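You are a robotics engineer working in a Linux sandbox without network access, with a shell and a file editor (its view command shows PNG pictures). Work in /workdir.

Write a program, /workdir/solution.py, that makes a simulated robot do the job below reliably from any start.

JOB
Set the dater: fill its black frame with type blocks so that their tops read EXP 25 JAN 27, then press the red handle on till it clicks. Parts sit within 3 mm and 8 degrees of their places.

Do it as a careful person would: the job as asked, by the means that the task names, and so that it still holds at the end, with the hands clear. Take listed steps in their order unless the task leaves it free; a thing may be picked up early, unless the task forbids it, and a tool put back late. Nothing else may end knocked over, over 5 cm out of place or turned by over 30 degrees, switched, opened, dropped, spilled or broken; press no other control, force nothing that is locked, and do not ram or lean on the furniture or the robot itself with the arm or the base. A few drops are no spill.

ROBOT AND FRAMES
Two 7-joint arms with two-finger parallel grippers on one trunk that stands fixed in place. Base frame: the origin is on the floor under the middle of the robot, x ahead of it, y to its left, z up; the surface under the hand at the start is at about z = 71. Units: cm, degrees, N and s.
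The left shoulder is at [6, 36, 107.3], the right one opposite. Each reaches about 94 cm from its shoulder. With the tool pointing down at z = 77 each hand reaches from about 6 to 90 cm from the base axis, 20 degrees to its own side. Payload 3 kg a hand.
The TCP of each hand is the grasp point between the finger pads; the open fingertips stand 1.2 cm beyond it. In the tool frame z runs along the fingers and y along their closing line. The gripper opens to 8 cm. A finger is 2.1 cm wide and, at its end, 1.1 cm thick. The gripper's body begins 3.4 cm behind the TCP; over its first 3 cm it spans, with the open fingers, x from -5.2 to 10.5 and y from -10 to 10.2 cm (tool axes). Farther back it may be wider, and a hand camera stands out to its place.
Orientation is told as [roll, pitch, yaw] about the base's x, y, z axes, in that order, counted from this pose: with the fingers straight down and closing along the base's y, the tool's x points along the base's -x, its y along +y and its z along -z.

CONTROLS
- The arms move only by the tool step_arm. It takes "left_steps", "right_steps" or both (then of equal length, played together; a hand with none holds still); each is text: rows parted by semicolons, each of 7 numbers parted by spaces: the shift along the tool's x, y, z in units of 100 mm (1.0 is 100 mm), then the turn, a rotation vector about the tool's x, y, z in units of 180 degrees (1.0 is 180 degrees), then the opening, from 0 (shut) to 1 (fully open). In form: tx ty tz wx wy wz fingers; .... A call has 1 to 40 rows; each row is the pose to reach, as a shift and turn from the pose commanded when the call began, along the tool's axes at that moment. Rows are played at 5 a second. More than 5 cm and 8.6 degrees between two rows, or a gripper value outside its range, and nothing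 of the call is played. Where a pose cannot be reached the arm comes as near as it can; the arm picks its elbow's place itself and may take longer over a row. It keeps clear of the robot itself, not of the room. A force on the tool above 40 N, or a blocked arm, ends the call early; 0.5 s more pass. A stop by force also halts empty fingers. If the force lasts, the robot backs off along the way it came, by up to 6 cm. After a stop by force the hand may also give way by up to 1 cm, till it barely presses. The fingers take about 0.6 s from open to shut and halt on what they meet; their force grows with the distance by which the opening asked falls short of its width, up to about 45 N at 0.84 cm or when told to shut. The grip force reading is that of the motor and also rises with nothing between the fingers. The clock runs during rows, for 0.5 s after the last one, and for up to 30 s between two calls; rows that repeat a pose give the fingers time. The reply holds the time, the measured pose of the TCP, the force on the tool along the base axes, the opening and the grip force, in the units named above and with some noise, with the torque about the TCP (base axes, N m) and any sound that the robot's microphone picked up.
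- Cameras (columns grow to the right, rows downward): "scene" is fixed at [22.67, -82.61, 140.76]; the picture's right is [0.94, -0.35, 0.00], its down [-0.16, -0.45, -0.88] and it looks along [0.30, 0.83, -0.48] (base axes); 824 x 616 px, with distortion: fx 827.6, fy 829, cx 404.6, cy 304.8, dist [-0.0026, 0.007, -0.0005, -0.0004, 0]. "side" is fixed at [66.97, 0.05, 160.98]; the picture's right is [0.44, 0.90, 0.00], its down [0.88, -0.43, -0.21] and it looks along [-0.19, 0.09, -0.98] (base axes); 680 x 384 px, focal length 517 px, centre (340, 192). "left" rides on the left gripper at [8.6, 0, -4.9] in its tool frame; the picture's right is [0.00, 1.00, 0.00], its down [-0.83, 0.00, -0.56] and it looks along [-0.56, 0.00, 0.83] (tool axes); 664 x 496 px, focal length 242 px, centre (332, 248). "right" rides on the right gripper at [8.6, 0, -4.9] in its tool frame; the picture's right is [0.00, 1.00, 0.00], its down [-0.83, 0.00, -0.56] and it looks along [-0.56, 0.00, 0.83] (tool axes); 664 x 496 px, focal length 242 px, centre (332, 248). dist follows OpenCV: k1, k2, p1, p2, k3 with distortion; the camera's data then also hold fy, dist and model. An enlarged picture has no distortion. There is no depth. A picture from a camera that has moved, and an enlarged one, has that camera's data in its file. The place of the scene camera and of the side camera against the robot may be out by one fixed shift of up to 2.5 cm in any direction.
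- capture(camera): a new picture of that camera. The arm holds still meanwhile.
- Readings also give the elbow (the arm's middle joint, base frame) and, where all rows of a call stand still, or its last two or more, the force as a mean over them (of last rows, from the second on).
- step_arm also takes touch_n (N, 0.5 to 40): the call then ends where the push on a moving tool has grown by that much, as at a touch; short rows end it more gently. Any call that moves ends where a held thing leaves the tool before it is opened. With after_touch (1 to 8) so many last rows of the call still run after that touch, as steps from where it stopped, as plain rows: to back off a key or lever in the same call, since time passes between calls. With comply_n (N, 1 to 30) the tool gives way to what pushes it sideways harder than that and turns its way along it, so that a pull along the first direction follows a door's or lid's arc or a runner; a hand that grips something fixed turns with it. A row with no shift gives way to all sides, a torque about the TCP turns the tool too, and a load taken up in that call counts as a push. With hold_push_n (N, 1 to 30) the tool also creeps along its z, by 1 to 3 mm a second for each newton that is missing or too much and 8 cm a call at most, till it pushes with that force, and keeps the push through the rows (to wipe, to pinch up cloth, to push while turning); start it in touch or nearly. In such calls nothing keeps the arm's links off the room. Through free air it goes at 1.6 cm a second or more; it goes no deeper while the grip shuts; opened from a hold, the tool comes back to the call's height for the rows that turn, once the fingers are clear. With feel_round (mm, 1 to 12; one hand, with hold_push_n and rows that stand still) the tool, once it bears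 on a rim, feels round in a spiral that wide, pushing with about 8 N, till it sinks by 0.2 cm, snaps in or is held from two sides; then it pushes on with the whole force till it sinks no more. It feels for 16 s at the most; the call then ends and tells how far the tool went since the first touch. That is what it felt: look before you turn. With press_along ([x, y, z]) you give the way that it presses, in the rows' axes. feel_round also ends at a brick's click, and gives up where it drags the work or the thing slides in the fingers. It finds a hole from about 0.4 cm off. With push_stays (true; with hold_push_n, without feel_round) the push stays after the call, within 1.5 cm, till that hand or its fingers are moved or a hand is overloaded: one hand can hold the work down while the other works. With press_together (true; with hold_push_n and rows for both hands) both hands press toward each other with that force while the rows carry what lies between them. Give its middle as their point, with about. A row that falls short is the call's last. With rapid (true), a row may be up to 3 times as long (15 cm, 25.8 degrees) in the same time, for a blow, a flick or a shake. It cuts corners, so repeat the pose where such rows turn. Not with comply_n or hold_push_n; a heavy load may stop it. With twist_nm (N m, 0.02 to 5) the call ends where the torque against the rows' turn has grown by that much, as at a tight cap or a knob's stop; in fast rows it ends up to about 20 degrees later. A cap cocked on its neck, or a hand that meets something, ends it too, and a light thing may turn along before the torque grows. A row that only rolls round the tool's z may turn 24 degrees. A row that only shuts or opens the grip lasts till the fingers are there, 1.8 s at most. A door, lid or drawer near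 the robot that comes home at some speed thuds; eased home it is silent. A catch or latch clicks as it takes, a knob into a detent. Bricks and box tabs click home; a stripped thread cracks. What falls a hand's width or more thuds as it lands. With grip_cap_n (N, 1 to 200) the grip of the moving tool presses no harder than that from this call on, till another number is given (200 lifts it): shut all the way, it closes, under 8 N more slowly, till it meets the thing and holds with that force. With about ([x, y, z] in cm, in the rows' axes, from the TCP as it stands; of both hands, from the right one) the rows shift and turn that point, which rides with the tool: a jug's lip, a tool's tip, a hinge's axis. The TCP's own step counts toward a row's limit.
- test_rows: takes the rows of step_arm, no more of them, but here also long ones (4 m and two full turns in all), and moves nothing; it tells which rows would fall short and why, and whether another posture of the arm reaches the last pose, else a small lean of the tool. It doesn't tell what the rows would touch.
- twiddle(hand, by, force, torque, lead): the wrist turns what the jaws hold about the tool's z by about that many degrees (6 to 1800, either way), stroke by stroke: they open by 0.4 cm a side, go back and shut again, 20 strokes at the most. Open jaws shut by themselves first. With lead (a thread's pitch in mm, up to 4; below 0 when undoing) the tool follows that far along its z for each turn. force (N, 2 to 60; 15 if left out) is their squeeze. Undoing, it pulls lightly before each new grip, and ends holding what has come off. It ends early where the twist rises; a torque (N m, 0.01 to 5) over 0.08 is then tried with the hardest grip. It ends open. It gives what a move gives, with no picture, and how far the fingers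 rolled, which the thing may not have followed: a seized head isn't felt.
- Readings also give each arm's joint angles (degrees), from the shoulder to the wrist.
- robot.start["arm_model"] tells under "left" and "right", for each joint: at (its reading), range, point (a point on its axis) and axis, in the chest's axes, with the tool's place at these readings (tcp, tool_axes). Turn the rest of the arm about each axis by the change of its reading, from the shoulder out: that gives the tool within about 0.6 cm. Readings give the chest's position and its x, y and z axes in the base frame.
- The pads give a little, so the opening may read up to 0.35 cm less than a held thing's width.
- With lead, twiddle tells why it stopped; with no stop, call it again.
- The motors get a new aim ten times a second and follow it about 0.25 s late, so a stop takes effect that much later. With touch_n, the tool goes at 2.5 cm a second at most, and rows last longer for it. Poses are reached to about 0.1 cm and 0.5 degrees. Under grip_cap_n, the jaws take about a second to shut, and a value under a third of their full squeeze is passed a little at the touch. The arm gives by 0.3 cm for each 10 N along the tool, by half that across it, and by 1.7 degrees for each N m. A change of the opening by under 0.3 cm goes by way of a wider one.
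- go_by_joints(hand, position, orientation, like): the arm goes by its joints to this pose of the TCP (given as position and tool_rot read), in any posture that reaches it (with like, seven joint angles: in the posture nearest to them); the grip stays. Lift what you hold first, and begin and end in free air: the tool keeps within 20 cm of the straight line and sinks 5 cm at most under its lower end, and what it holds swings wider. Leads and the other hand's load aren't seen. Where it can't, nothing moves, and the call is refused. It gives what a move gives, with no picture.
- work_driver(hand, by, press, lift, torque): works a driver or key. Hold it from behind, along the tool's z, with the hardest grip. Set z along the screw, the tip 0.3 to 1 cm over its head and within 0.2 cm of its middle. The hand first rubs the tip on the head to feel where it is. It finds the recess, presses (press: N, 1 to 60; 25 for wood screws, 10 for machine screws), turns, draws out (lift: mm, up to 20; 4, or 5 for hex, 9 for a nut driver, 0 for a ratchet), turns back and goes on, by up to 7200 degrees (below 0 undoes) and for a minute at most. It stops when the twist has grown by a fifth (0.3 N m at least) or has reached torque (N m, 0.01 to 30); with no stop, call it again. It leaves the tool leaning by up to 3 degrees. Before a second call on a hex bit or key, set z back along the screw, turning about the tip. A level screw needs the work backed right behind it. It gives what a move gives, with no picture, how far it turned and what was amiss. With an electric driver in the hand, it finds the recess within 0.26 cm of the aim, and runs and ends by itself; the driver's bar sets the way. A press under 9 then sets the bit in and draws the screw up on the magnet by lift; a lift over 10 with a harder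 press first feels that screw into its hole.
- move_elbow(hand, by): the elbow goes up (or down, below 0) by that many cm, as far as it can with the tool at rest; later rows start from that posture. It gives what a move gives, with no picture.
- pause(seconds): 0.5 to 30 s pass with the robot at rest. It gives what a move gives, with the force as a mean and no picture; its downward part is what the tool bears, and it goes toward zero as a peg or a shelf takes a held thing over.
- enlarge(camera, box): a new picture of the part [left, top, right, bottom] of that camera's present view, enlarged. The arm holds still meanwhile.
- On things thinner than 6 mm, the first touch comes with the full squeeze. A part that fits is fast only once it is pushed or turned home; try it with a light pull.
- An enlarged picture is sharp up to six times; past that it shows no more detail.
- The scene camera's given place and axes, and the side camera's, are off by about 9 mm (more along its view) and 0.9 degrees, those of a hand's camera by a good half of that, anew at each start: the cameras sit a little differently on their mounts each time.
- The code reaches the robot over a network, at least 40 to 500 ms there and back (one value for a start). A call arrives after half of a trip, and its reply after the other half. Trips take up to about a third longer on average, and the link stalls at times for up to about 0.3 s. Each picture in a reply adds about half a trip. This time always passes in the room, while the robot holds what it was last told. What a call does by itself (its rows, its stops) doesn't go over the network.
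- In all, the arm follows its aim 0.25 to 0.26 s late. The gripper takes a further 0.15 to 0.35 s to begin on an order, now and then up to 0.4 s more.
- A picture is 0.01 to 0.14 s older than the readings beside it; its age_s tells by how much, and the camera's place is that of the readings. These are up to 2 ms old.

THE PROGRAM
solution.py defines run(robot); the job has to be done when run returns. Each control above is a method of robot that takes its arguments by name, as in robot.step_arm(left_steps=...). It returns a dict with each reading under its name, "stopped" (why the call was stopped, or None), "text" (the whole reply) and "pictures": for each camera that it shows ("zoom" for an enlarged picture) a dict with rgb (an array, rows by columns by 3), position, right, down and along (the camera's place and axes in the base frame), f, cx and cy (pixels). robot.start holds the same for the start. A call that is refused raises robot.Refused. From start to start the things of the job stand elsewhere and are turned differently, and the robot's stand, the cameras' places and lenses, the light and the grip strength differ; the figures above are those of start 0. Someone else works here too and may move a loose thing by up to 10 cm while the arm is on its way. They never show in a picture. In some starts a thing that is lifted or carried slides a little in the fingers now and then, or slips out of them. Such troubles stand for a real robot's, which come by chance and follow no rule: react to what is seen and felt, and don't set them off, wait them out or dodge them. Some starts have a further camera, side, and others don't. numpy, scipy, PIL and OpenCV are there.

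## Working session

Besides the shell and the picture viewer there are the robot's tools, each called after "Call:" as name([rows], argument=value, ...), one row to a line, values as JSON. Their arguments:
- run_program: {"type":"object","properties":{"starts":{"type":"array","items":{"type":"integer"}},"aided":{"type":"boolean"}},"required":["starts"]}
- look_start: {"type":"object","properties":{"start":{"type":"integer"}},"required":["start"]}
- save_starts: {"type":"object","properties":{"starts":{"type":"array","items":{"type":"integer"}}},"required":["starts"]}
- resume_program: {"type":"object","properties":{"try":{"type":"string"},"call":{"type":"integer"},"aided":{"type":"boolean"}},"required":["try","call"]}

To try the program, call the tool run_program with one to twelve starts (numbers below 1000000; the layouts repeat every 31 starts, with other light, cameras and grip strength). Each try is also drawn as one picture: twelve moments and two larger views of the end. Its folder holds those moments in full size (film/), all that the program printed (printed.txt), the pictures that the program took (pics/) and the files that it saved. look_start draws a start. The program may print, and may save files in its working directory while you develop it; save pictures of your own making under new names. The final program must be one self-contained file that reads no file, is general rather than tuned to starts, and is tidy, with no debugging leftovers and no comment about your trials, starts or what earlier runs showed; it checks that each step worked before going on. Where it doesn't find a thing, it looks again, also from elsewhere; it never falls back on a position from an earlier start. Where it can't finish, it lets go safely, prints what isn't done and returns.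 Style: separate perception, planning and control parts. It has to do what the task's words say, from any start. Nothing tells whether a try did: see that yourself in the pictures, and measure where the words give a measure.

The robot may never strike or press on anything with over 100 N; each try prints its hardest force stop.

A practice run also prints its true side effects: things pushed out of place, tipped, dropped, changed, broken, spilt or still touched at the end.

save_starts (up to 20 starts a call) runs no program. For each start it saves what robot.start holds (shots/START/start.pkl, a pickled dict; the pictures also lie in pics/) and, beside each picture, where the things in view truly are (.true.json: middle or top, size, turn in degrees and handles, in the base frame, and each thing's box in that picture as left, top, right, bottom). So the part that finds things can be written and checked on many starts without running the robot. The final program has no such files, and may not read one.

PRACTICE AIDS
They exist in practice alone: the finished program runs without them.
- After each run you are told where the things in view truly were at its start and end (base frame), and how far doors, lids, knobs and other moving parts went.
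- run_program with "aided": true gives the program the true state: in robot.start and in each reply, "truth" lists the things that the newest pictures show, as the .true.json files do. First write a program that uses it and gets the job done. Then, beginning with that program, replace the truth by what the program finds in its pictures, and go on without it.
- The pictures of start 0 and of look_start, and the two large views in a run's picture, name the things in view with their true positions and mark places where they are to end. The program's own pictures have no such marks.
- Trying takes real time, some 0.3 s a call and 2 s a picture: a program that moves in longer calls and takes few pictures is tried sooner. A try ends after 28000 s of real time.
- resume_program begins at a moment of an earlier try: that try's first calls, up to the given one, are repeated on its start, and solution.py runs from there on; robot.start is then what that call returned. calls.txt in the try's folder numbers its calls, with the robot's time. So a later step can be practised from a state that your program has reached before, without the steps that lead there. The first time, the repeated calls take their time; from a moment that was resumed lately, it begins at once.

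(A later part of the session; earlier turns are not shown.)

```bash
cd /workdir; grep -n -A14 'glance#256' runs/037_start145/log.txt | cut -c1-220; grep -E 'enlarge|capture' runs/037_start145/calls.txt | awk '$1>255 && $1<280'; cat src/c_labels.py
```

```text
92: 383.6   glance#256 JAN MISSED [72.15 23.90 74.62 | -134.8 t0.0] res 0 err[ 0.05 -0.1   0.02] yaw0.2 tilt 0
93- 387.6   glance#260 JAN seen [72.16 23.90 74.64 | -134.7 t0.1] res 52 err[ 0.06 -0.1   0.04] yaw0.3 tilt 0
94- 392.9   glance#266 7 seen [69.07 20.93 74.58 | -135.6 t0.8] res 52 err[ 0.09  0.03 -0.02] yaw-0.6 tilt 0
95- 392.9 row False [[-0.07, -0.06, 0.0], [-0.02, 0.03, 0.03], [-0.01, 0.07, 0.02], [-0.03, -0.03, 0.01], [-0.04, -0.02, -0.03]]
96- 392.9 == 2 1
97- 395.6   glance#269 2 MISSED [75.17 27.00 74.62 | -134.1 t87.9] res 38 err[1.06 1.03 1.47] yaw-47.1 tilt 0
98- 399.5   glance#272 2 seen [75.11 27.02 74.64 | -134.9 t0.3] res 34 err[ 0.01 -0.07  0.04] yaw0.1 tilt 0
99- 399.5 == 5 2
100- 399.5 == 2 4
101- 399.5 == 7 5
102- 399.5 == EXP 0
103- 399.5 == JAN 3
104- 402.1 row True [[-0.04, -0.03, 0.01], [-0.02, 0.0, 0.01], [-0.01, 0.01, 0.03], [-0.01, 0.06, 0.01], [-0.02, -0.03, 0.06], [-0.0, -0.01, 0.05]]
105- 402.1 == handle None
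106- 405.7   glance#278 handle seen [71.85 2.09 72.63 | 39.8 t0.0] res 0 err[ 0.05 -0.11  0.03] yaw179.8 tilt 0
256 383.9 s enlarge
260 387.9 s enlarge
263 390.5 s enlarge
266 393.3 s enlarge
269 395.9 s enlarge
272 399.8 s enlarge
275 402.5 s enlarge
278 406.0 s enlarge

# ======================================================================================
# Perception
# ======================================================================================


class Mount:
    """How a hand camera truly sits, as against the place that its pictures tell."""

    def __init__(self):
        self.error = np.eye(4)
        self.doubt = np.inf  # in cm


class View:
    """One picture of a hand camera."""

    def __init__(self, picture, mount):
        self.rgb = np.asarray(picture["rgb"], np.float32)
        self.mount = mount
        axes = np.column_stack([picture["right"], picture["down"], picture["along"]])
        self.told = make_pose(Rotation.from_matrix(axes).as_matrix(), picture["position"])
        self.f = float(picture["f"])
        self.centre = np.array([picture["cx"], picture["cy"]], float) - 0.5
        self.size = np.array(self.rgb.shape[1::-1])
        self.lens = np.array([[self.f, 0, self.centre[0]], [0, self.f, self.centre[1]], [0, 0, 1]])
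        self.grey = np.ascontiguousarray(self.rgb[..., 1])

    @property
    def pose(self):
        return self.told @ self.mount.error

    def project(self, points):
        pose = self.pose
        local = (np.asarray(points) - pose[:3, 3]) @ pose[:3, :3]
        return self.f * local[..., :2] / np.maximum(local[..., 2:], 1e-3) + self.centre

    def holds(self, pixels, margin=0):
        return np.all((pixels >= margin) & (pixels <= self.size - 1 - margin), axis=-1)

    def on_plane(self, pixels, height):
        """The points at this height that these pixels show."""
        pose = self.pose
        flat = (np.asarray(pixels, float) - self.centre) / self.f
        rays = flat @ pose[:3, :2].T + pose[:3, 2]
        return pose[:3, 3] + rays * (height - pose[2, 3]) / np.minimum(rays[..., 2:], -1e-3)

    def redness(self):
        red, green, blue = cv2.split(cv2.GaussianBlur(self.rgb, (0, 0), 0.7))
        return (red - 2 * green + blue) / (red + green + blue + 30)

    def brownness(self):
        red, _, blue = cv2.split(cv2.GaussianBlur(self.rgb, (0, 0), 0.7))
        return (red - blue) / (red + blue + 30)

    def coloured(self):
        """Where the picture is browner or redder than the grey things in it."""
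        brownness = self.brownness()
        return np.float32(brownness > np.clip(np.percentile(brownness, 25), -0.2, 0.05) + 0.1)


def sample(image, pixels):
    pixels = np.asarray(pixels, np.float32)
    return cv2.remap(image, pixels, None, cv2.INTER_LINEAR, borderMode=cv2.BORDER_REPLICATE)


def through(homography, points):
    mapped = points @ homography[:, :2].T + homography[:, 2]
    return mapped[..., :2] / mapped[..., 2:]


def standardised(rows):
    return unit(rows - rows.mean(axis=-1, keepdims=True))


# ---- Type blocks ---------------------------------------------------------------------

PIXELS_PER_GRAIN = 6
BETWEEN_PADS = 1.7  # the depth of a held label that the pads never hide
PLAY_IN_PADS = (0.12, 0.05, 0.4, 0.6, 2.0, 0.6)  # across, along the closing line, down


@dataclass
class Sighting:
    """A block's top in one picture: its text and the pixels of its key points."""

    view: View
    text: str
    pixels: np.ndarray
    weights: np.ndarray
    misfit: float

    def residuals(self, pose):
        """How badly this pose of the block explains the sighting, in standard errors."""
        seen = self.view.project(place_points(pose, key_points(self.text)))
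        return self.weights @ (seen - self.pixels).ravel()

    @property
    def resolution(self):
        """Pixels to the cm, in the direction that has the fewest; less if glare spoils them."""
        points = key_points(self.text)[:, :2]
        linear = np.linalg.lstsq(points - points.mean(0), self.pixels, rcond=None)[0]
        return np.linalg.svd(linear)[1][-1] * (1.0 if self.misfit < 0.13 else 0.3)


def key_points(text):
    x = bar_length(block_width(text)) / 2
    return np.array([[-x, 0.9, 0], [x, 0.9, 0], [x, -0.85, 0], [-x, -0.85, 0]])


@lru_cache(None)
def label_grid(width, step):
    x, y = int((width / 2 - 0.08) / step), int((BLOCK_DEPTH / 2 - 0.08) / step)
    return np.stack(np.meshgrid(np.arange(-x, x + 1), np.arange(-y, y + 1)), axis=-1) * step


@lru_cache(None)
def label_print(text, step, blur):
    """The type and the red bar on the label's grid, each from 0 to 1."""
    half = bar_length(block_width(text)) / 2
    low, high = BAR_Y - BAR_THICKNESS / 2, BAR_Y + BAR_THICKNESS / 2
    bar = [np.array([[-half, low], [half, low], [half, high], [-half, high]])]
    glyph = [np.array([pair.split(",") for pair in outline.split()], float) / 100
             for outline in GLYPHS[text].split("/")]
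    layers = []
    for outlines in (glyph, bar):
        canvas = np.zeros((800, 800), np.uint8)
        cv2.fillPoly(canvas, [np.int32(np.round((line * 200 + 400) * 16)) for line in outlines],
                     1, shift=4)
        soft = cv2.GaussianBlur(np.float32(canvas), (0, 0), blur * 200)
        layers.append(sample(soft, label_grid(block_width(text), step) * 200 + 400))
    return layers


@lru_cache(None)
def slant_trials(width):
    """Maps from a label to the axes of its bar, for all the slants it may be seen at."""
    maps = np.array([[[1, ratio * shear, -BAR_Y * ratio * shear],
                      [0, ratio, -BAR_Y * ratio], [0, 0, 1]]
                     for ratio in np.geomspace(0.33, 2.7, 19)
                     for shear in np.linspace(-1.3, 1.3, 23)])
    points = label_grid(width, 0.1).reshape(-1, 2)
    return maps, np.array([through(each, points) for each in maps])


def red_bars(view):
    """The middle and the length, as a vector, of each narrow red patch."""
    redness = view.redness()
    redness -= np.clip(np.median(redness), -0.03, 0.03)
    bars = []
    for level in (0.12, 0.06, 0.22):
        _, patches, stats, middles = cv2.connectedComponentsWithStats(np.uint8(redness > level))
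        areas = stats[:, cv2.CC_STAT_AREA]
        for index in [i for i in np.argsort(-areas) if i > 0 and 12 <= areas[i] < 12000][:30]:
            spread, axes = np.linalg.eigh(np.cov(np.nonzero(patches == index)[::-1]))
            span, middle = axes[:, 1] * np.sqrt(12 * spread[1]), middles[index]
            length = np.linalg.norm(span)
            known = any(np.linalg.norm(middle - other) < 0.1 * length
                        and abs(np.linalg.norm(reach) / length - 1) < 0.1 for other, reach in bars)
            if spread[1] > 2.5 * spread[0] and not known:
                bars.append((middle, span))
    return bars


def smoothed(grey, homography, blur):
    """The picture, blurred by about that many cm of the label."""
    scale = np.sqrt(abs(np.linalg.det(homography[:2, :2]))) / abs(homography[2, 2])
    return cv2.GaussianBlur(grey, (0, 0), float(np.clip(scale * blur, 0.3, 12)))


def guess_labels(grey, middle, span):
    """The likeliest texts above a red bar, each with a rough map into the picture."""
    best = {}
    for width, sign in product((1.4, 2.8), (1, -1)):
        x = sign * span / bar_length(width)
        bar_axes = np.array([[x[0], x[1], middle[0]], [x[1], -x[0], middle[1]], [0, 0, 1]])
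        maps, points = slant_trials(width)
        seen = standardised(sample(smoothed(grey, bar_axes, 0.05), through(bar_axes, points)))
        for text in (text for text in GLYPHS if block_width(text) == width):
            scores = seen @ standardised(-sum(label_print(text, 0.1, 0.07)).ravel())
            if scores.max() > best.get(text, (0.55,))[0]:
                best[text] = scores.max(), bar_axes @ maps[scores.argmax()]
    ranked = sorted(best, key=lambda text: -best[text][0])
    return [(text, best[text][1]) for text in ranked[:3]]


def align_label(grey, text, homography, step, blur, freedoms, depth):
    """Fits the print to the picture, allowing for uneven light, shaded rims and blur.

    Only a strip of that depth along the text counts.
    Returns the map from label to picture, the share of the contrast left unexplained
    and the spread of the map's entries.
    """
    grid = label_grid(block_width(text), step)
    strip = np.abs(grid[:, 0, 1]) < depth / 2
    grid, glyph, bar = (each[strip] for each in (grid, *label_print(text, step, blur)))
    dy, dx = np.gradient(glyph + bar, step)
    (dxy, dxx), dyy = np.gradient(dx, step), np.gradient(dy, step, axis=0)
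    x, y = grid[..., 0], grid[..., 1]
    radial = dx * x + dy * y
    rims = [np.exp((side - side.max()) / 0.08) * along ** power
            for side, along in ((x, y), (-x, y), (y, x), (-y, x)) for power in range(3)]
    light = [np.ones_like(x), x, y, x * x, x * y, y * y] + rims
    paint = [glyph, bar, glyph * x, glyph * y, bar * x, dxx, dxy, dyy, np.hypot(dx, dy)]
    motion = [dx * x, dx * y, dx, dy * x, dy * y, dy, -radial * x, -radial * y][:freedoms]
    terms = np.stack(paint + light + motion, axis=-1).reshape(x.size, -1)
    solver = np.linalg.pinv(terms)
    image = smoothed(grey, homography, 0.8 * blur)
    for _ in range(12):
        seen = sample(image, through(homography, grid)).ravel()
        weights = solver @ seen
        if weights[0] > -3:
            return homography, np.inf, None
        change = np.zeros(9)
        change[:freedoms] = weights[-freedoms:] / weights[0]
        size = np.abs(change).max()
        change *= min(1.0, 0.15 / max(size, 1e-9))
        homography = homography @ np.linalg.inv(np.eye(3) + change.reshape(3, 3))
        if size < 3e-4:
            break
    printed = terms[:, :len(paint)] @ weights[:len(paint)]
    noise = np.std(seen - terms @ weights)
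    spread = solver[-freedoms:] * PIXELS_PER_GRAIN * noise / weights[0]
    return homography, noise / np.std(printed) + size, spread


def make_sighting(view, text, homography, misfit, spread):
    points = key_points(text)[:, :2]
    pixels = through(homography, points)
    nudged = [through(homography @ (np.eye(3) + nudge.reshape(3, 3)), points)
              for nudge in 1e-5 * np.eye(9)[:8]]
    errors = (np.array(nudged) - pixels).reshape(8, 8).T / 1e-5 @ spread
    covariance = errors @ errors.T + 0.3 ** 2 * np.tile(np.eye(2), (4, 4)) + 0.05 ** 2 * np.eye(8)
    return Sighting(view, text, pixels, np.linalg.inv(np.linalg.cholesky(covariance)), misfit)


def fit_label(view, text, homography, tolerance, depth=BLOCK_DEPTH):
    """The sighting of this text, from a rough map into the picture, or None."""
    homography, misfit, _ = align_label(view.grey, text, homography, 0.07, 0.09, 6, depth)
    if misfit < 0.65:
        homography, misfit, spread = align_label(view.grey, text, homography, 0.03, 0.05, 8, depth)
        if misfit < tolerance and view.holds(through(homography, key_points(text)[:, :2]), 2).all():
            return make_sighting(view, text, homography, misfit, spread)
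    return None


def read_labels(view):
    """All the block tops that a picture shows."""
    found = []
    for middle, span in red_bars(view):
        if all(cv2.pointPolygonTest(np.float32(each.pixels), tuple(middle), True) < -2
               for each in found):
            trials = [fit_label(view, text, homography, 0.25)
                      for text, homography in guess_labels(view.grey, middle, span)]
            found += sorted(filter(None, trials), key=lambda each: each.misfit)[:1]
    return found


def follow_label(view, text, pose):
    """The sighting of a block that is expected close to this pose, or None."""
    step, slack = 0.05, 34
    homography = view.lens @ (np.linalg.inv(view.pose) @ pose)[:3, [0, 1, 3]]
    printed = -sum(label_print(text, step, 0.07))
    rows, columns = np.array(printed.shape) // 2 + slack
    grid = np.stack(np.meshgrid(np.arange(-columns, columns + 1), np.arange(-rows, rows + 1)), -1)
    seen = sample(smoothed(view.grey, homography, 0.05), through(homography, grid * step))
    scores = cv2.matchTemplate(*(image - cv2.GaussianBlur(image, (0, 0), 5)
                                 for image in (np.log(seen + 10), printed)), cv2.TM_CCOEFF_NORMED)
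    peaks = np.argwhere(scores == ndimage.maximum_filter(scores, 7))
    for y, x in (peaks[np.argsort(-scores[tuple(peaks.T)])[:5]] - slack) * step:
        start = homography @ [[1, 0, x], [0, 1, y], [0, 0, 1]]
        sighting = fit_label(view, text, start, 0.3, BETWEEN_PADS)
        if sighting:
            return sighting
    return None


def label_pose(sighting, likely_up=UP):
    """The pose of a block from one sighting of its top."""
    view, points = sighting.view, key_points(sighting.text)
    _, turns, shifts, _ = cv2.solvePnPGeneric(points, sighting.pixels, view.lens, None,
                                              flags=cv2.SOLVEPNP_IPPE)
    fits = []
    for rvec, shift in zip(turns, shifts):
        start = view.pose @ make_pose(cv2.Rodrigues(rvec)[0], shift.ravel())

        def residuals(six):
            pose = start @ small_pose(six)
            lean = pose[:3, 2] - likely_up
            return np.r_[sighting.residuals(pose), 3 * lean / np.sqrt(lean @ lean + 0.03)]

        fit = least_squares(residuals, np.zeros(6), method="lm")
        fits.append((fit.cost, start @ small_pose(fit.x)))
    return min(fits, key=lambda fit: fit[0])[1]


def held_label_pose(view, text, expected, tool):
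    """The pose of a block between the pads, or None. They let it slide down or swivel."""
    closing, middle = tool[:3, 1], tool[:3, 3] + 0.3 * tool[:3, 2]
    across = unit(np.cross(closing, UP))
    axes = make_pose(np.c_[across, closing, np.cross(across, closing)], middle)

    def moved(six):
        return axes @ small_pose(six * PLAY_IN_PADS) @ np.linalg.inv(axes) @ expected

    def residuals(six, sighting):
        return np.r_[0.5 * sighting.residuals(moved(six)), 2 * np.arcsinh(six / 2)]

    followed = follow_label(view, text, expected)
    for sighting in [followed] if followed else read_labels(view):
        if sighting.text == text:
            fit = least_squares(residuals, np.zeros(6), method="lm", args=(sighting,))
            if fit.cost < 60 and is_near(moved(fit.x), expected, 2.0, 50):
                return moved(fit.x)
    return None
```

Call:
run_program(starts=[155,156,157,158,159,160,161,162,163,164,165,166], aided=true)

```text
start 155: the program ran to its end; ended at 315 s after 251 calls; force stops 0; side effects: none; picture: runs/038_start155/film.png
truly, at the start (base frame, cm): exp type block middle [54.8, -1.1, 72.9], turned -135.0 degrees; two type block middle [62.5, -5.2, 72.5], turned -114.0 degrees; five type block middle [57.2, 15.5, 72.5], turned -51.0 degrees; jan type block middle [74.8, 5.1, 72.5], turned -69.0 degrees; two type block middle [61.7, -11.3, 72.5], turned -4.0 degrees; seven type block middle [79.4, 10.1, 72.5], turned -134.0 degrees; dater handle middle [74.9, 15.0, 73.8], turned -151.0 degrees; dater frame middle [69.7, 21.6, 72.8], turned -135.0 degrees; one type block middle [53.0, 5.7, 72.9], turned -135.0 degrees; kitchen scale tare button middle [65.0, -17.6, 72.9], slid to -0.0 (shut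 0.0, open 0.2); jun type block middle [58.9, 3.0, 72.9], turned -135.0 degrees; kitchen scale middle [75.0, -19.8, 71.9], turned -135.0 degrees; three type block middle [51.1, -4.8, 72.9], turned -135.0 degrees; order card middle [83.8, -8.1, 71.0], turned -47.0 degrees; black marker pen middle [82.0, 4.5, 71.9], turned 135.0 degrees; card offcut middle [91.2, -17.7, 71.0], turned -115.0 degrees
truly, at the end (base frame, cm): exp type block middle [73.4, 25.2, 73.1], turned -134.0 degrees; two type block middle [71.6, 23.5, 73.1], turned -136.0 degrees; five type block middle [70.4, 22.2, 73.1], turned -135.0 degrees; jan type block middle [68.5, 20.4, 73.1], turned -135.0 degrees; two type block middle [66.8, 18.7, 73.1], turned -135.0 degrees; seven type block middle [65.5, 17.4, 73.1], turned -135.0 degrees; dater handle middle [69.7, 21.6, 76.3], turned -135.0 degrees; dater frame middle [69.7, 21.6, 72.8], turned -135.0 degrees; jun type block middle [58.9, 3.0, 72.9], turned -135.0 degrees; marker cap middle [85.6, 7.8, 72.0], turned 134.0 degrees; black marker pen middle [82.0, 4.5, 71.9], turned 135.0 degrees; one type block middle [53.0, 5.7, 72.9], turned -135.0 degrees; three type block middle [51.1, -4.8, 72.9], turned -135.0 degrees; order card middle [83.8, -8.1, 71.0], turned -47.0 degrees; kitchen scale tare button middle [65.0, -17.6, 72.9], slid to -0.0 (shut 0.0, open 0.2)
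truly, parts that move: kitchen scale tare button slides from 0 (shut) to 2 (open) mm: -0 at the start, -0 to -0 on the way, -0 at the end; top cabinet drawer slides from 0 (shut) to 455 (open) mm: 0 at the start, 0 to 0 on the way, 0 at the end; right front corner flap tab turns from 0 (shut) to 60 (open) degrees: 0 at the start, 0 to 0 on the way, 0 at the end
The dater reads EXP 25 JAN 27 and its handle is on.

start 156: the program ran to its end; ended at 487 s after 321 calls; force stops 0; side effects: none; picture: runs/038_start156/film.png
truly, at the start (base frame, cm): exp type block middle [84.5, 18.9, 72.5], turned 72.0 degrees; two type block middle [64.7, 5.5, 72.5], turned 74.0 degrees; five type block middle [51.9, -2.1, 72.5], turned 51.0 degrees; jan type block middle [73.8, -11.5, 72.5], turned 60.0 degrees; two type block middle [62.1, -18.6, 72.5], turned -62.0 degrees; seven type block middle [67.5, 1.5, 72.5], turned -163.0 degrees; dater handle middle [81.0, 6.7, 73.8], turned -130.0 degrees; three type block middle [54.6, -15.4, 72.9], turned -135.0 degrees; kitchen scale tare button middle [68.5, -28.2, 72.9], slid to -0.0 (shut 0.0, open 0.2); jun type block middle [62.4, -7.6, 72.9], turned -135.0 degrees; one type block middle [56.6, -4.9, 72.9], turned -135.0 degrees; dater frame middle [73.2, 11.0, 72.8], turned -135.0 degrees; kitchen scale middle [78.5, -30.4, 71.9], turned -135.0 degrees
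truly, at the end (base frame, cm): exp type block middle [76.8, 14.7, 73.1], turned -135.0 degrees; two type block middle [75.0, 12.9, 73.1], turned -135.0 degrees; five type block middle [73.8, 11.6, 73.1], turned -135.0 degrees; jan type block middle [72.0, 10.0, 73.1], turned -135.0 degrees; two type block middle [70.2, 8.1, 73.1], turned -135.0 degrees; seven type block middle [69.0, 6.9, 73.1], turned -135.0 degrees; dater handle middle [73.2, 11.0, 76.3], turned -135.0 degrees; dater frame middle [73.2, 11.0, 72.8], turned -135.0 degrees; jun type block middle [62.4, -7.6, 72.9], turned -135.0 degrees; marker cap middle [89.2, -2.8, 72.0], turned 134.0 degrees; black marker pen middle [85.6, -6.1, 71.9], turned 135.0 degrees; one type block middle [56.6, -4.9, 72.9], turned -135.0 degrees; three type block middle [54.6, -15.4, 72.9], turned -135.0 degrees; order card middle [87.3, -18.7, 71.0], turned -47.0 degrees; kitchen scale tare button middle [68.5, -28.2, 72.9], slid to -0.0 (shut 0.0, open 0.2)
truly, parts that move: kitchen scale tare button slides from 0 (shut) to 2 (open) mm: -0 at the start, -0 to -0 on the way, -0 at the end; right front corner flap turns from 0 (shut) to 90 (open) degrees: 0 at the start, 0 to 0 on the way, 0 at the end; right front corner flap tab turns from 0 (shut) to 60 (open) degrees: 0 at the start, 0 to 0 on the way, 0 at the end; front wall turns from 0 (shut) to 90 (open) degrees: 0 at the start, 0 to 0 on the way, 0 at the end; right front corner flap turns from 0 (shut) to 90 (open) degrees: 0 at the start, 0 to 0 on the way, 0 at the end; right front corner flap turns from 0 (shut) to 90 (open) degrees: 0 at the start, 0 to 0 on the way, 0 at the end; top cabinet drawer slides from 0 (shut) to 455 (open) mm: 0 at the start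, 0 to 0 on the way, 0 at the end
The dater reads EXP 25 JAN 27 and its handle is on.

start 157: the program ran to its end; ended at 337 s after 283 calls; force stops 0; side effects: none; picture: runs/038_start157/film.png
truly, at the start (base frame, cm): exp type block middle [67.8, -13.0, 72.5], turned -116.0 degrees; two type block middle [81.8, 5.2, 72.5], turned 35.0 degrees; five type block middle [63.4, 5.9, 72.5], turned 24.0 degrees; jan type block middle [89.1, 7.2, 72.5], turned 120.0 degrees; two type block middle [68.0, 1.6, 72.5], turned -71.0 degrees; seven type block middle [62.8, -15.1, 72.5], turned -80.0 degrees; dater handle middle [75.6, -3.3, 73.8], turned -139.0 degrees; dater frame middle [73.2, 11.0, 72.8], turned -135.0 degrees; three type block middle [54.6, -15.4, 72.9], turned -135.0 degrees; kitchen scale tare button middle [68.5, -28.2, 72.9], slid to -0.0 (shut 0.0, open 0.2); jun type block middle [62.4, -7.6, 72.9], turned -135.0 degrees; one type block middle [56.6, -4.9, 72.9], turned -135.0 degrees; kitchen scale middle [78.5, -30.4, 71.9], turned -135.0 degrees; marker cap middle [89.2, -2.8, 72.0], turned 134.0 degrees; black marker pen middle [85.6, -6.1, 71.9], turned 135.0 degrees; order card middle [87.3, -18.7, 71.0], turned -47.0 degrees
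truly, at the end (base frame, cm): exp type block middle [76.8, 14.6, 73.1], turned -135.0 degrees; two type block middle [75.0, 12.9, 73.1], turned -135.0 degrees; five type block middle [73.8, 11.6, 73.1], turned -135.0 degrees; jan type block middle [72.0, 9.9, 73.1], turned -135.0 degrees; two type block middle [70.2, 8.1, 73.1], turned -135.0 degrees; seven type block middle [69.0, 6.8, 73.1], turned -135.0 degrees; dater handle middle [73.2, 11.0, 76.3], turned -135.0 degrees; dater frame middle [73.2, 11.0, 72.8], turned -135.0 degrees; jun type block middle [62.4, -7.6, 72.9], turned -135.0 degrees; marker cap middle [89.2, -2.8, 72.0], turned 134.0 degrees; black marker pen middle [85.6, -6.1, 71.9], turned 135.0 degrees; one type block middle [56.6, -4.9, 72.9], turned -135.0 degrees; three type block middle [54.6, -15.4, 72.9], turned -135.0 degrees; order card middle [87.3, -18.7, 71.0], turned -47.0 degrees; kitchen scale tare button middle [68.5, -28.2, 72.9], slid to -0.0 (shut 0.0, open 0.2)
truly, parts that move: kitchen scale tare button slides from 0 (shut) to 2 (open) mm: -0 at the start, -0 to -0 on the way, -0 at the end; top cabinet drawer slides from 0 (shut) to 455 (open) mm: 0 at the start, 0 to 0 on the way, 0 at the end; right front corner flap turns from 0 (shut) to 90 (open) degrees: 0 at the start, 0 to 0 on the way, 0 at the end; right front corner flap tab turns from 0 (shut) to 60 (open) degrees: 0 at the start, 0 to 0 on the way, 0 at the end
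The dater reads EXP 25 JAN 27 and its handle is on.

start 158: the program ran to its end; ended at 318 s after 253 calls; force stops 0; side effects: none; picture: runs/038_start158/film.png
truly, at the start (base frame, cm): exp type block middle [56.2, -11.9, 72.5], turned -29.0 degrees; two type block middle [45.8, -4.2, 72.5], turned -61.0 degrees; five type block middle [77.1, -0.8, 72.5], turned 16.0 degrees; jan type block middle [63.6, -11.6, 72.5], turned -157.0 degrees; two type block middle [67.0, -8.1, 72.5], turned -2.0 degrees; seven type block middle [64.1, -3.7, 72.5], turned 113.0 degrees; dater handle middle [74.2, 7.3, 73.8], turned 65.0 degrees; three type block middle [51.1, -11.9, 72.9], turned -135.0 degrees; kitchen scale tare button middle [65.0, -24.7, 72.9], slid to -0.0 (shut 0.0, open 0.2); dater frame middle [69.6, 14.5, 72.8], turned -135.0 degrees; one type block middle [53.0, -1.4, 72.9], turned -135.0 degrees; jun type block middle [58.9, -4.0, 72.9], turned -135.0 degrees; kitchen scale middle [75.0, -26.9, 71.9], turned -135.0 degrees; order card middle [83.8, -15.2, 71.0], turned -47.0 degrees; black marker pen middle [82.0, -2.6, 71.9], turned 135.0 degrees
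truly, at the end (base frame, cm): exp type block middle [73.3, 18.2, 73.1], turned -135.0 degrees; two type block middle [66.7, 11.7, 73.1], turned -135.0 degrees; five type block middle [70.3, 15.2, 73.1], turned -135.0 degrees; jan type block middle [68.5, 13.4, 73.1], turned -135.0 degrees; two type block middle [71.5, 16.5, 73.1], turned -135.0 degrees; seven type block middle [65.5, 10.4, 73.1], turned -135.0 degrees; dater handle middle [69.6, 14.5, 76.3], turned 45.0 degrees; dater frame middle [69.6, 14.5, 72.8], turned -135.0 degrees; jun type block middle [58.9, -4.0, 72.9], turned -135.0 degrees; marker cap middle [85.6, 0.7, 72.0], turned 134.0 degrees; black marker pen middle [82.0, -2.6, 71.9], turned 135.0 degrees; one type block middle [53.0, -1.4, 72.9], turned -135.0 degrees; three type block middle [51.1, -11.9, 72.9], turned -135.0 degrees; order card middle [83.8, -15.2, 71.0], turned -47.0 degrees; kitchen scale tare button middle [65.0, -24.7, 72.9], slid to -0.0 (shut 0.0, open 0.2)
truly, parts that move: kitchen scale tare button slides from 0 (shut) to 2 (open) mm: -0 at the start, -0 to -0 on the way, -0 at the end; right front corner flap tab turns from 0 (shut) to 60 (open) degrees: 0 at the start, 0 to 0 on the way, 0 at the end; right front corner flap turns from 0 (shut) to 90 (open) degrees: 0 at the start, 0 to 0 on the way, 0 at the end; top cabinet drawer slides from 0 (shut) to 455 (open) mm: 0 at the start, 0 to 0 on the way, 0 at the end
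The dater reads EXP 25 JAN 27 and its handle is on.

start 159: the program ran to its end; ended at 486 s after 338 calls; force stops 0; side effects: none; picture: runs/038_start159/film.png
truly, at the start (base frame, cm): exp type block middle [70.2, 4.4, 72.5], turned 65.0 degrees; two type block middle [59.0, -5.5, 72.5], turned -42.0 degrees; five type block middle [54.8, -10.2, 72.5], turned -77.0 degrees; jan type block middle [51.2, -14.9, 72.5], turned 158.0 degrees; two type block middle [66.0, -2.4, 72.5], turned 169.0 degrees; seven type block middle [63.9, -9.4, 72.5], turned -135.0 degrees; dater handle middle [66.8, 8.7, 73.8], turned -133.0 degrees; kitchen scale tare button middle [57.9, -24.7, 72.9], slid to -0.0 (shut 0.0, open 0.2); kitchen scale middle [67.9, -26.9, 71.9], turned -135.0 degrees; dater frame middle [62.6, 14.5, 72.8], turned -135.0 degrees; order card middle [76.7, -15.2, 71.0], turned -47.0 degrees; three type block middle [44.0, -11.9, 72.9], turned -135.0 degrees; jun type block middle [51.8, -4.0, 72.9], turned -135.0 degrees; black marker pen middle [74.9, -2.6, 71.9], turned 135.0 degrees; card offcut middle [84.2, -24.7, 71.0], turned -115.0 degrees; one type block middle [46.0, -1.4, 72.9], turned -135.0 degrees
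truly, at the end (base frame, cm): exp type block middle [66.2, 18.2, 73.1], turned -135.0 degrees; two type block middle [59.7, 11.6, 73.1], turned -135.0 degrees; five type block middle [63.3, 15.1, 73.1], turned -135.0 degrees; jan type block middle [61.5, 13.4, 73.1], turned -135.0 degrees; two type block middle [64.5, 16.5, 73.1], turned -135.0 degrees; seven type block middle [58.4, 10.4, 73.1], turned -135.0 degrees; dater handle middle [62.6, 14.5, 76.3], turned -135.0 degrees; dater frame middle [62.6, 14.5, 72.8], turned -135.0 degrees; jun type block middle [51.8, -4.0, 72.9], turned -135.0 degrees; marker cap middle [78.6, 0.7, 72.0], turned 134.0 degrees; black marker pen middle [74.9, -2.6, 71.9], turned 135.0 degrees; one type block middle [46.0, -1.4, 72.9], turned -135.0 degrees; three type block middle [44.0, -11.9, 72.9], turned -135.0 degrees; order card middle [76.7, -15.2, 71.0], turned -47.0 degrees; kitchen scale tare button middle [57.9, -24.7, 72.9], slid to -0.0 (shut 0.0, open 0.2)
truly, parts that move: kitchen scale tare button slides from 0 (shut) to 2 (open) mm: -0 at the start, -0 to -0 on the way, -0 at the end; top cabinet drawer slides from 0 (shut) to 455 (open) mm: 0 at the start, 0 to 0 on the way, 0 at the end; right front corner flap tab turns from 0 (shut) to 60 (open) degrees: 0 at the start, 0 to 0 on the way, 0 at the end
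The dater reads EXP 25 JAN 27 and its handle is on.

start 160: the program ran to its end; ended at 368 s after 249 calls; force stops 0; side effects: none; picture: runs/038_start160/film.png
truly, at the start (base frame, cm): exp type block middle [59.1, -5.1, 72.5], turned 58.0 degrees; two type block middle [56.7, 0.8, 72.5], turned -44.0 degrees; five type block middle [46.4, 6.1, 72.9], turned -135.0 degrees; jan type block middle [54.0, 20.0, 72.5], turned 160.0 degrees; two type block middle [66.5, 9.7, 72.5], turned -137.0 degrees; seven type block middle [70.8, 15.6, 72.5], turned -117.0 degrees; dater handle middle [81.4, 18.7, 73.8], turned 52.0 degrees; kitchen scale tare button middle [61.5, -14.1, 72.9], slid to -0.0 (shut 0.0, open 0.2); kitchen scale middle [71.4, -16.2, 71.9], turned -135.0 degrees; dater frame middle [66.1, 25.1, 72.8], turned -135.0 degrees; three type block middle [47.5, -1.3, 72.9], turned -135.0 degrees; one type block middle [49.5, 9.2, 72.9], turned -135.0 degrees; jun type block middle [55.4, 6.6, 72.9], turned -135.0 degrees; order card middle [80.3, -4.6, 71.0], turned -47.0 degrees; ink pad middle [83.1, -33.6, 71.8], turned -135.0 degrees; card offcut middle [87.7, -14.1, 71.0], turned -115.0 degrees
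truly, at the end (base frame, cm): exp type block middle [69.8, 28.9, 73.1], turned -135.0 degrees; two type block middle [63.2, 22.3, 73.1], turned -135.0 degrees; five type block middle [66.7, 25.8, 73.1], turned -135.0 degrees; jan type block middle [65.0, 24.1, 73.1], turned -135.0 degrees; two type block middle [68.0, 27.1, 73.1], turned -135.0 degrees; seven type block middle [61.9, 21.0, 73.1], turned -135.0 degrees; dater handle middle [66.1, 25.2, 76.3], turned 45.0 degrees; dater frame middle [66.1, 25.2, 72.8], turned -135.0 degrees; jun type block middle [55.4, 6.6, 72.9], turned -135.0 degrees; marker cap middle [82.1, 11.3, 72.0], turned 134.0 degrees; black marker pen middle [78.5, 8.0, 71.9], turned 135.0 degrees; one type block middle [49.5, 9.2, 72.9], turned -135.0 degrees; three type block middle [47.5, -1.3, 72.9], turned -135.0 degrees; order card middle [80.3, -4.6, 71.0], turned -47.0 degrees; kitchen scale tare button middle [61.5, -14.1, 72.9], slid to -0.0 (shut 0.0, open 0.2)
truly, parts that move: kitchen scale tare button slides from 0 (shut) to 2 (open) mm: -0 at the start, -0 to -0 on the way, -0 at the end; right front corner flap tab turns from 0 (shut) to 60 (open) degrees: 0 at the start, 0 to 0 on the way, 0 at the end; right front corner flap turns from 0 (shut) to 90 (open) degrees: 0 at the start, 0 to 0 on the way, 0 at the end; top cabinet drawer slides from 0 (shut) to 455 (open) mm: 0 at the start, 0 to 0 on the way, 0 at the end; right front corner flap turns from 0 (shut) to 90 (open) degrees: 0 at the start, 0 to 0 on the way, 0 at the end; right front corner flap turns from 0 (shut) to 90 (open) degrees: 0 at the start, 0 to 0 on the way, 0 at the end
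The dater reads EXP 25 JAN 27 and its handle is on.

start 161: the program ran to its end; ended at 282 s after 247 calls; force stops 0; side effects: none; picture: runs/038_start161/film.png
truly, at the start (base frame, cm): exp type block middle [59.5, -4.8, 72.5], turned 61.0 degrees; two type block middle [71.6, 11.3, 72.5], turned 32.0 degrees; five type block middle [64.9, 5.3, 72.5], turned -78.0 degrees; jan type block middle [51.0, -10.8, 72.5], turned 139.0 degrees; two type block middle [52.6, 18.1, 72.5], turned -9.0 degrees; seven type block middle [59.2, 9.8, 72.5], turned -65.0 degrees; dater handle middle [74.9, 22.8, 73.8], turned -138.0 degrees; kitchen scale tare button middle [57.9, -17.6, 72.9], slid to -0.0 (shut 0.0, open 0.2); three type block middle [44.0, -4.8, 72.9], turned -135.0 degrees; jun type block middle [51.8, 3.1, 72.9], turned -135.0 degrees; kitchen scale middle [67.9, -19.8, 71.9], turned -135.0 degrees; one type block middle [46.0, 5.7, 72.9], turned -135.0 degrees; dater frame middle [62.6, 21.6, 72.8], turned -135.0 degrees; order card middle [76.7, -8.1, 71.0], turned -47.0 degrees; black marker pen middle [74.9, 4.5, 71.9], turned 135.0 degrees; marker cap middle [78.6, 7.8, 72.0], turned 134.0 degrees
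truly, at the end (base frame, cm): exp type block middle [66.3, 25.2, 73.1], turned -135.0 degrees; two type block middle [59.7, 18.6, 73.1], turned -135.0 degrees; five type block middle [63.2, 22.2, 73.1], turned -135.0 degrees; jan type block middle [61.5, 20.5, 73.1], turned -135.0 degrees; two type block middle [64.5, 23.4, 73.1], turned -135.0 degrees; seven type block middle [58.4, 17.4, 73.1], turned -135.0 degrees; dater handle middle [62.6, 21.5, 76.3], turned -135.0 degrees; dater frame middle [62.6, 21.5, 72.8], turned -135.0 degrees; jun type block middle [51.8, 3.1, 72.9], turned -135.0 degrees; marker cap middle [78.6, 7.8, 72.0], turned 134.0 degrees; black marker pen middle [74.9, 4.5, 71.9], turned 135.0 degrees; one type block middle [46.0, 5.7, 72.9], turned -135.0 degrees; three type block middle [44.0, -4.8, 72.9], turned -135.0 degrees; order card middle [76.7, -8.1, 71.0], turned -47.0 degrees; kitchen scale tare button middle [57.9, -17.6, 72.9], slid to -0.0 (shut 0.0, open 0.2)
truly, parts that move: kitchen scale tare button slides from 0 (shut) to 2 (open) mm: -0 at the start, -0 to -0 on the way, -0 at the end; top cabinet drawer slides from 0 (shut) to 455 (open) mm: 0 at the start, 0 to 0 on the way, 0 at the end; right front corner flap tab turns from 0 (shut) to 60 (open) degrees: 0 at the start, 0 to 0 on the way, 0 at the end; right front corner flap turns from 0 (shut) to 90 (open) degrees: 0 at the start, 0 to 0 on the way, 0 at the end; right front corner flap turns from 0 (shut) to 90 (open) degrees: 0 at the start, 0 to 0 on the way, 0 at the end; right front corner flap turns from 0 (shut) to 90 (open) degrees: 0 at the start, 0 to 0 on the way, 0 at the end
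The dater reads EXP 25 JAN 27 and its handle is on.

start 162: the program ran to its end; ended at 367 s after 243 calls; force stops 0; side effects: none; picture: runs/038_start162/film.png
truly, at the start (base frame, cm): exp type block middle [57.5, 0.3, 72.5], turned 24.0 degrees; two type block middle [50.1, -11.8, 72.5], turned -69.0 degrees; five type block middle [52.0, 16.5, 72.5], turned -152.0 degrees; jan type block middle [59.1, -7.2, 72.5], turned 155.0 degrees; two type block middle [37.9, 2.3, 72.5], turned 107.0 degrees; seven type block middle [61.0, 10.0, 72.5], turned -92.0 degrees; dater handle middle [71.2, 13.6, 73.8], turned -136.0 degrees; kitchen scale tare button middle [57.9, -17.6, 72.9], slid to -0.0 (shut 0.0, open 0.2); jun type block middle [51.8, 3.1, 72.9], turned -135.0 degrees; three type block middle [44.0, -4.8, 72.9], turned -135.0 degrees; kitchen scale middle [67.9, -19.8, 71.9], turned -135.0 degrees; one type block middle [46.0, 5.7, 72.9], turned -135.0 degrees; order card middle [76.7, -8.1, 71.0], turned -47.0 degrees; black marker pen middle [74.9, 4.5, 71.9], turned 135.0 degrees; dater frame middle [62.6, 21.6, 72.8], turned -135.0 degrees; marker cap middle [78.6, 7.8, 72.0], turned 134.0 degrees
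truly, at the end (base frame, cm): exp type block middle [66.3, 25.2, 73.1], turned -135.0 degrees; two type block middle [59.8, 18.7, 73.1], turned -135.0 degrees; five type block middle [63.3, 22.2, 73.1], turned -135.0 degrees; jan type block middle [61.5, 20.4, 73.1], turned -135.0 degrees; two type block middle [64.6, 23.4, 73.1], turned -135.0 degrees; seven type block middle [58.5, 17.4, 73.1], turned -135.0 degrees; dater handle middle [62.6, 21.6, 76.3], turned -135.0 degrees; dater frame middle [62.6, 21.6, 72.8], turned -135.0 degrees; jun type block middle [51.8, 3.1, 72.9], turned -135.0 degrees; marker cap middle [78.6, 7.8, 72.0], turned 134.0 degrees; black marker pen middle [74.9, 4.5, 71.9], turned 135.0 degrees; one type block middle [46.0, 5.7, 72.9], turned -135.0 degrees; three type block middle [44.0, -4.8, 72.9], turned -135.0 degrees; order card middle [76.7, -8.1, 71.0], turned -47.0 degrees; kitchen scale tare button middle [57.9, -17.6, 72.9], slid to -0.0 (shut 0.0, open 0.2)
truly, parts that move: kitchen scale tare button slides from 0 (shut) to 2 (open) mm: -0 at the start, -0 to -0 on the way, -0 at the end; top cabinet drawer slides from 0 (shut) to 455 (open) mm: 0 at the start, 0 to 0 on the way, 0 at the end; right front corner flap tab turns from 0 (shut) to 60 (open) degrees: 0 at the start, 0 to 0 on the way, 0 at the end
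The dater reads EXP 25 JAN 27 and its handle is on.

start 163: the program ran to its end; ended at 459 s after 305 calls; force stops 0; side effects: none; picture: runs/038_start163/film.png
truly, at the start (base frame, cm): exp type block middle [74.0, 6.3, 72.5], turned 146.0 degrees; two type block middle [84.3, 14.1, 72.5], turned 6.0 degrees; five type block middle [47.1, 5.2, 72.5], turned 47.0 degrees; jan type block middle [54.9, -8.3, 72.5], turned -69.0 degrees; two type block middle [72.8, 0.2, 72.5], turned -130.0 degrees; seven type block middle [66.4, 3.4, 72.5], turned -130.0 degrees; dater handle middle [81.7, 22.2, 73.8], turned -129.0 degrees; kitchen scale tare button middle [65.0, -17.6, 72.9], slid to -0.0 (shut 0.0, open 0.2); three type block middle [51.1, -4.8, 72.9], turned -135.0 degrees; dater frame middle [69.6, 21.6, 72.8], turned -135.0 degrees; kitchen scale middle [75.0, -19.8, 71.9], turned -135.0 degrees; jun type block middle [58.9, 3.1, 72.9], turned -135.0 degrees; one type block middle [53.0, 5.7, 72.9], turned -135.0 degrees; order card middle [83.8, -8.1, 71.0], turned -47.0 degrees; black marker pen middle [82.0, 4.5, 71.9], turned 135.0 degrees; card offcut middle [91.2, -17.7, 71.0], turned -115.0 degrees
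truly, at the end (base frame, cm): exp type block middle [73.3, 25.2, 73.1], turned -135.0 degrees; two type block middle [71.5, 23.4, 73.1], turned -135.0 degrees; five type block middle [70.2, 22.1, 73.1], turned -135.0 degrees; jan type block middle [68.5, 20.4, 73.1], turned -135.0 degrees; two type block middle [66.7, 18.6, 73.1], turned -135.0 degrees; seven type block middle [65.4, 17.4, 73.1], turned -135.0 degrees; dater handle middle [69.6, 21.6, 76.3], turned -135.0 degrees; dater frame middle [69.6, 21.6, 72.8], turned -135.0 degrees; jun type block middle [58.9, 3.1, 72.9], turned -135.0 degrees; marker cap middle [85.6, 7.8, 72.0], turned 134.0 degrees; black marker pen middle [82.0, 4.5, 71.9], turned 135.0 degrees; one type block middle [53.0, 5.7, 72.9], turned -135.0 degrees; three type block middle [51.1, -4.8, 72.9], turned -135.0 degrees; order card middle [83.8, -8.1, 71.0], turned -47.0 degrees; kitchen scale tare button middle [65.0, -17.6, 72.9], slid to -0.0 (shut 0.0, open 0.2)
truly, parts that move: kitchen scale tare button slides from 0 (shut) to 2 (open) mm: -0 at the start, -0 to -0 on the way, -0 at the end; top cabinet drawer slides from 0 (shut) to 455 (open) mm: 0 at the start, 0 to 0 on the way, 0 at the end; right front corner flap turns from 0 (shut) to 90 (open) degrees: 0 at the start, 0 to 0 on the way, 0 at the end; right front corner flap tab turns from 0 (shut) to 60 (open) degrees: 0 at the start, 0 to 0 on the way, 0 at the end; front wall turns from 0 (shut) to 90 (open) degrees: 0 at the start, 0 to 0 on the way, 0 at the end
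The dater reads EXP 25 JAN 27 and its handle is on.

start 164: the program ran to its end; ended at 380 s after 265 calls; force stops 0; side effects: none; picture: runs/038_start164/film.png
truly, at the start (base frame, cm): exp type block middle [50.9, -16.0, 72.5], turned -69.0 degrees; two type block middle [56.7, -3.8, 72.6], turned -149.0 degrees; five type block middle [35.9, -4.6, 72.5], turned 114.0 degrees; jan type block middle [53.5, -8.4, 72.5], turned 82.0 degrees; two type block middle [43.7, 1.4, 72.5], turned 154.0 degrees; seven type block middle [58.1, -14.3, 72.5], turned -149.0 degrees; dater handle middle [69.0, 3.0, 73.8], turned 73.0 degrees; kitchen scale tare button middle [57.9, -24.7, 72.9], slid to -0.0 (shut 0.0, open 0.2); kitchen scale middle [67.9, -26.9, 71.9], turned -135.0 degrees; dater frame middle [62.6, 14.5, 72.8], turned -135.0 degrees; order card middle [76.7, -15.2, 71.0], turned -47.0 degrees; one type block middle [46.0, -1.4, 72.9], turned -135.0 degrees; rubber stamp middle [86.3, -35.3, 74.9], turned -131.0 degrees; card offcut middle [84.2, -24.7, 71.0], turned -115.0 degrees; ink pad middle [79.5, -44.2, 71.8], turned -135.0 degrees; jun type block middle [51.8, -4.0, 72.9], turned -135.0 degrees
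truly, at the end (base frame, cm): exp type block middle [66.3, 18.3, 73.1], turned -135.0 degrees; two type block middle [64.5, 16.6, 73.1], turned -135.0 degrees; five type block middle [63.3, 15.2, 73.1], turned -135.0 degrees; jan type block middle [61.5, 13.5, 73.1], turned -135.0 degrees; two type block middle [59.7, 11.7, 73.1], turned -135.0 degrees; seven type block middle [58.4, 10.4, 73.1], turned -135.0 degrees; dater handle middle [62.6, 14.6, 76.3], turned -135.0 degrees; dater frame middle [62.6, 14.6, 72.8], turned -135.0 degrees; jun type block middle [51.8, -4.0, 72.9], turned -135.0 degrees; marker cap middle [78.6, 0.7, 72.0], turned 134.0 degrees; black marker pen middle [74.9, -2.6, 71.9], turned 135.0 degrees; one type block middle [46.0, -1.4, 72.9], turned -135.0 degrees; three type block middle [44.0, -11.9, 72.9], turned -135.0 degrees; order card middle [76.7, -15.2, 71.0], turned -47.0 degrees; kitchen scale tare button middle [57.9, -24.7, 72.9], slid to -0.0 (shut 0.0, open 0.2)
truly, parts that move: kitchen scale tare button slides from 0 (shut) to 2 (open) mm: -0 at the start, -0 to -0 on the way, -0 at the end; top cabinet drawer slides from 0 (shut) to 455 (open) mm: 0 at the start, 0 to 0 on the way, 0 at the end; right front corner flap tab turns from 0 (shut) to 60 (open) degrees: 0 at the start, 0 to 0 on the way, 0 at the end
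The dater reads EXP 25 JAN 27 and its handle is on.

start 165: the program ran to its end; ended at 2090 s after 965 calls; force stops 0; side effects: none; picture: runs/038_start165/film.png
truly, at the start (base frame, cm): exp type block middle [76.9, 2.1, 72.5], turned -53.0 degrees; two type block middle [78.0, -9.1, 72.5], turned -119.0 degrees; five type block middle [79.2, -4.4, 72.5], turned -92.0 degrees; jan type block middle [72.1, 16.8, 72.5], turned -121.0 degrees; two type block middle [71.7, -15.9, 72.5], turned 170.0 degrees; seven type block middle [68.4, 9.2, 72.5], turned 31.0 degrees; dater handle middle [88.4, 9.5, 73.8], turned -100.0 degrees; three type block middle [58.1, -11.9, 72.9], turned -135.0 degrees; kitchen scale tare button middle [72.1, -24.7, 72.9], slid to -0.0 (shut 0.0, open 0.2); jun type block middle [66.0, -4.0, 72.9], turned -135.0 degrees; one type block middle [60.1, -1.4, 72.9], turned -135.0 degrees; kitchen scale middle [82.0, -26.9, 71.9], turned -135.0 degrees; dater frame middle [76.7, 14.5, 72.8], turned -135.0 degrees; order card middle [90.9, -15.2, 71.0], turned -47.0 degrees
truly, at the end (base frame, cm): exp type block middle [80.4, 18.2, 73.1], turned -135.0 degrees; two type block middle [78.6, 16.3, 73.1], turned -136.0 degrees; five type block middle [77.4, 15.1, 73.1], turned -135.0 degrees; jan type block middle [75.6, 13.3, 73.1], turned -135.0 degrees; two type block middle [73.8, 11.5, 73.1], turned -135.0 degrees; seven type block middle [72.5, 10.3, 73.1], turned -135.0 degrees; dater handle middle [76.7, 14.4, 76.3], turned -135.0 degrees; dater frame middle [76.7, 14.4, 72.8], turned -135.0 degrees; jun type block middle [66.0, -4.0, 72.9], turned -135.0 degrees; marker cap middle [92.7,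 0.7, 72.0], turned 134.0 degrees; black marker pen middle [89.1, -2.6, 71.9], turned 135.0 degrees; one type block middle [60.1, -1.4, 72.9], turned -135.0 degrees; three type block middle [58.1, -11.9, 72.9], turned -135.0 degrees; order card middle [90.9, -15.2, 71.0], turned -47.0 degrees; kitchen scale tare button middle [72.0, -24.7, 72.9], slid to -0.0 (shut 0.0, open 0.2)
truly, parts that move: kitchen scale tare button slides from 0 (shut) to 2 (open) mm: -0 at the start, -0 to -0 on the way, -0 at the end; top cabinet drawer slides from 0 (shut) to 455 (open) mm: 0 at the start, 0 to 0 on the way, 0 at the end; right front corner flap tab turns from 0 (shut) to 60 (open) degrees: 0 at the start, 0 to 0 on the way, 0 at the end; right front corner flap turns from 0 (shut) to 90 (open) degrees: 0 at the start, 0 to 0 on the way, 0 at the end
The dater reads EXP 25 JAN 27 and its handle is on.

start 166: the program ran to its end; ended at 662 s after 427 calls; force stops 0; side effects: none; picture: runs/038_start166/film.png
truly, at the start (base frame, cm): exp type block middle [72.7, -11.5, 72.5], turned 112.0 degrees; two type block middle [70.4, -4.9, 72.5], turned 111.0 degrees; five type block middle [75.9, -15.5, 72.5], turned -164.0 degrees; jan type block middle [62.4, -22.5, 72.5], turned -100.0 degrees; two type block middle [61.9, 0.2, 72.5], turned 8.0 degrees; seven type block middle [66.7, -27.3, 72.5], turned 128.0 degrees; dater handle middle [81.9, -3.8, 73.8], turned 63.0 degrees; three type block middle [54.6, -22.5, 72.9], turned -135.0 degrees; dater frame middle [73.2, 3.9, 72.8], turned -135.0 degrees; kitchen scale tare button middle [68.5, -35.3, 72.9], slid to -0.0 (shut 0.0, open 0.2); jun type block middle [62.4, -14.6,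 72.9], turned -135.0 degrees; one type block middle [56.6, -12.0, 72.9], turned -135.0 degrees; kitchen scale middle [78.5, -37.5, 71.9], turned -135.0 degrees; order card middle [87.3, -25.8, 71.0], turned -47.0 degrees; black marker pen middle [85.6, -13.2, 71.9], turned 135.0 degrees
truly, at the end (base frame, cm): exp type block middle [76.9, 7.6, 73.1], turned -135.0 degrees; two type block middle [75.1, 5.9, 73.1], turned -135.0 degrees; five type block middle [73.8, 4.6, 73.1], turned -135.0 degrees; jan type block middle [72.0, 2.8, 73.1], turned -135.0 degrees; two type block middle [70.3, 1.1, 73.1], turned -135.0 degrees; seven type block middle [69.0, -0.2, 73.1], turned -134.0 degrees; dater handle middle [73.2, 3.9, 76.3], turned 45.0 degrees; dater frame middle [73.2, 3.9, 72.8], turned -135.0 degrees; jun type block middle [62.4, -14.6, 72.9], turned -135.0 degrees; marker cap middle [89.2, -9.9, 72.0], turned 134.0 degrees; black marker pen middle [85.6, -13.2, 71.9], turned 135.0 degrees; one type block middle [56.6, -12.0, 72.9], turned -135.0 degrees; three type block middle [54.6, -22.5, 72.9], turned -135.0 degrees; order card middle [87.3, -25.8, 71.0], turned -47.0 degrees; kitchen scale tare button middle [68.5, -35.3, 72.9], slid to -0.0 (shut 0.0, open 0.2)
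truly, parts that move: kitchen scale tare button slides from 0 (shut) to 2 (open) mm: -0 at the start, -0 to -0 on the way, -0 at the end; top cabinet drawer slides from 0 (shut) to 455 (open) mm: 0 at the start, 0 to 0 on the way, 0 at the end; right front corner flap turns from 0 (shut) to 90 (open) degrees: 0 at the start, 0 to 0 on the way, 0 at the end; right front corner flap tab turns from 0 (shut) to 60 (open) degrees: 0 at the start, 0 to 0 on the way, 0 at the end
The dater reads EXP 25 JAN 27 and its handle is on.
```

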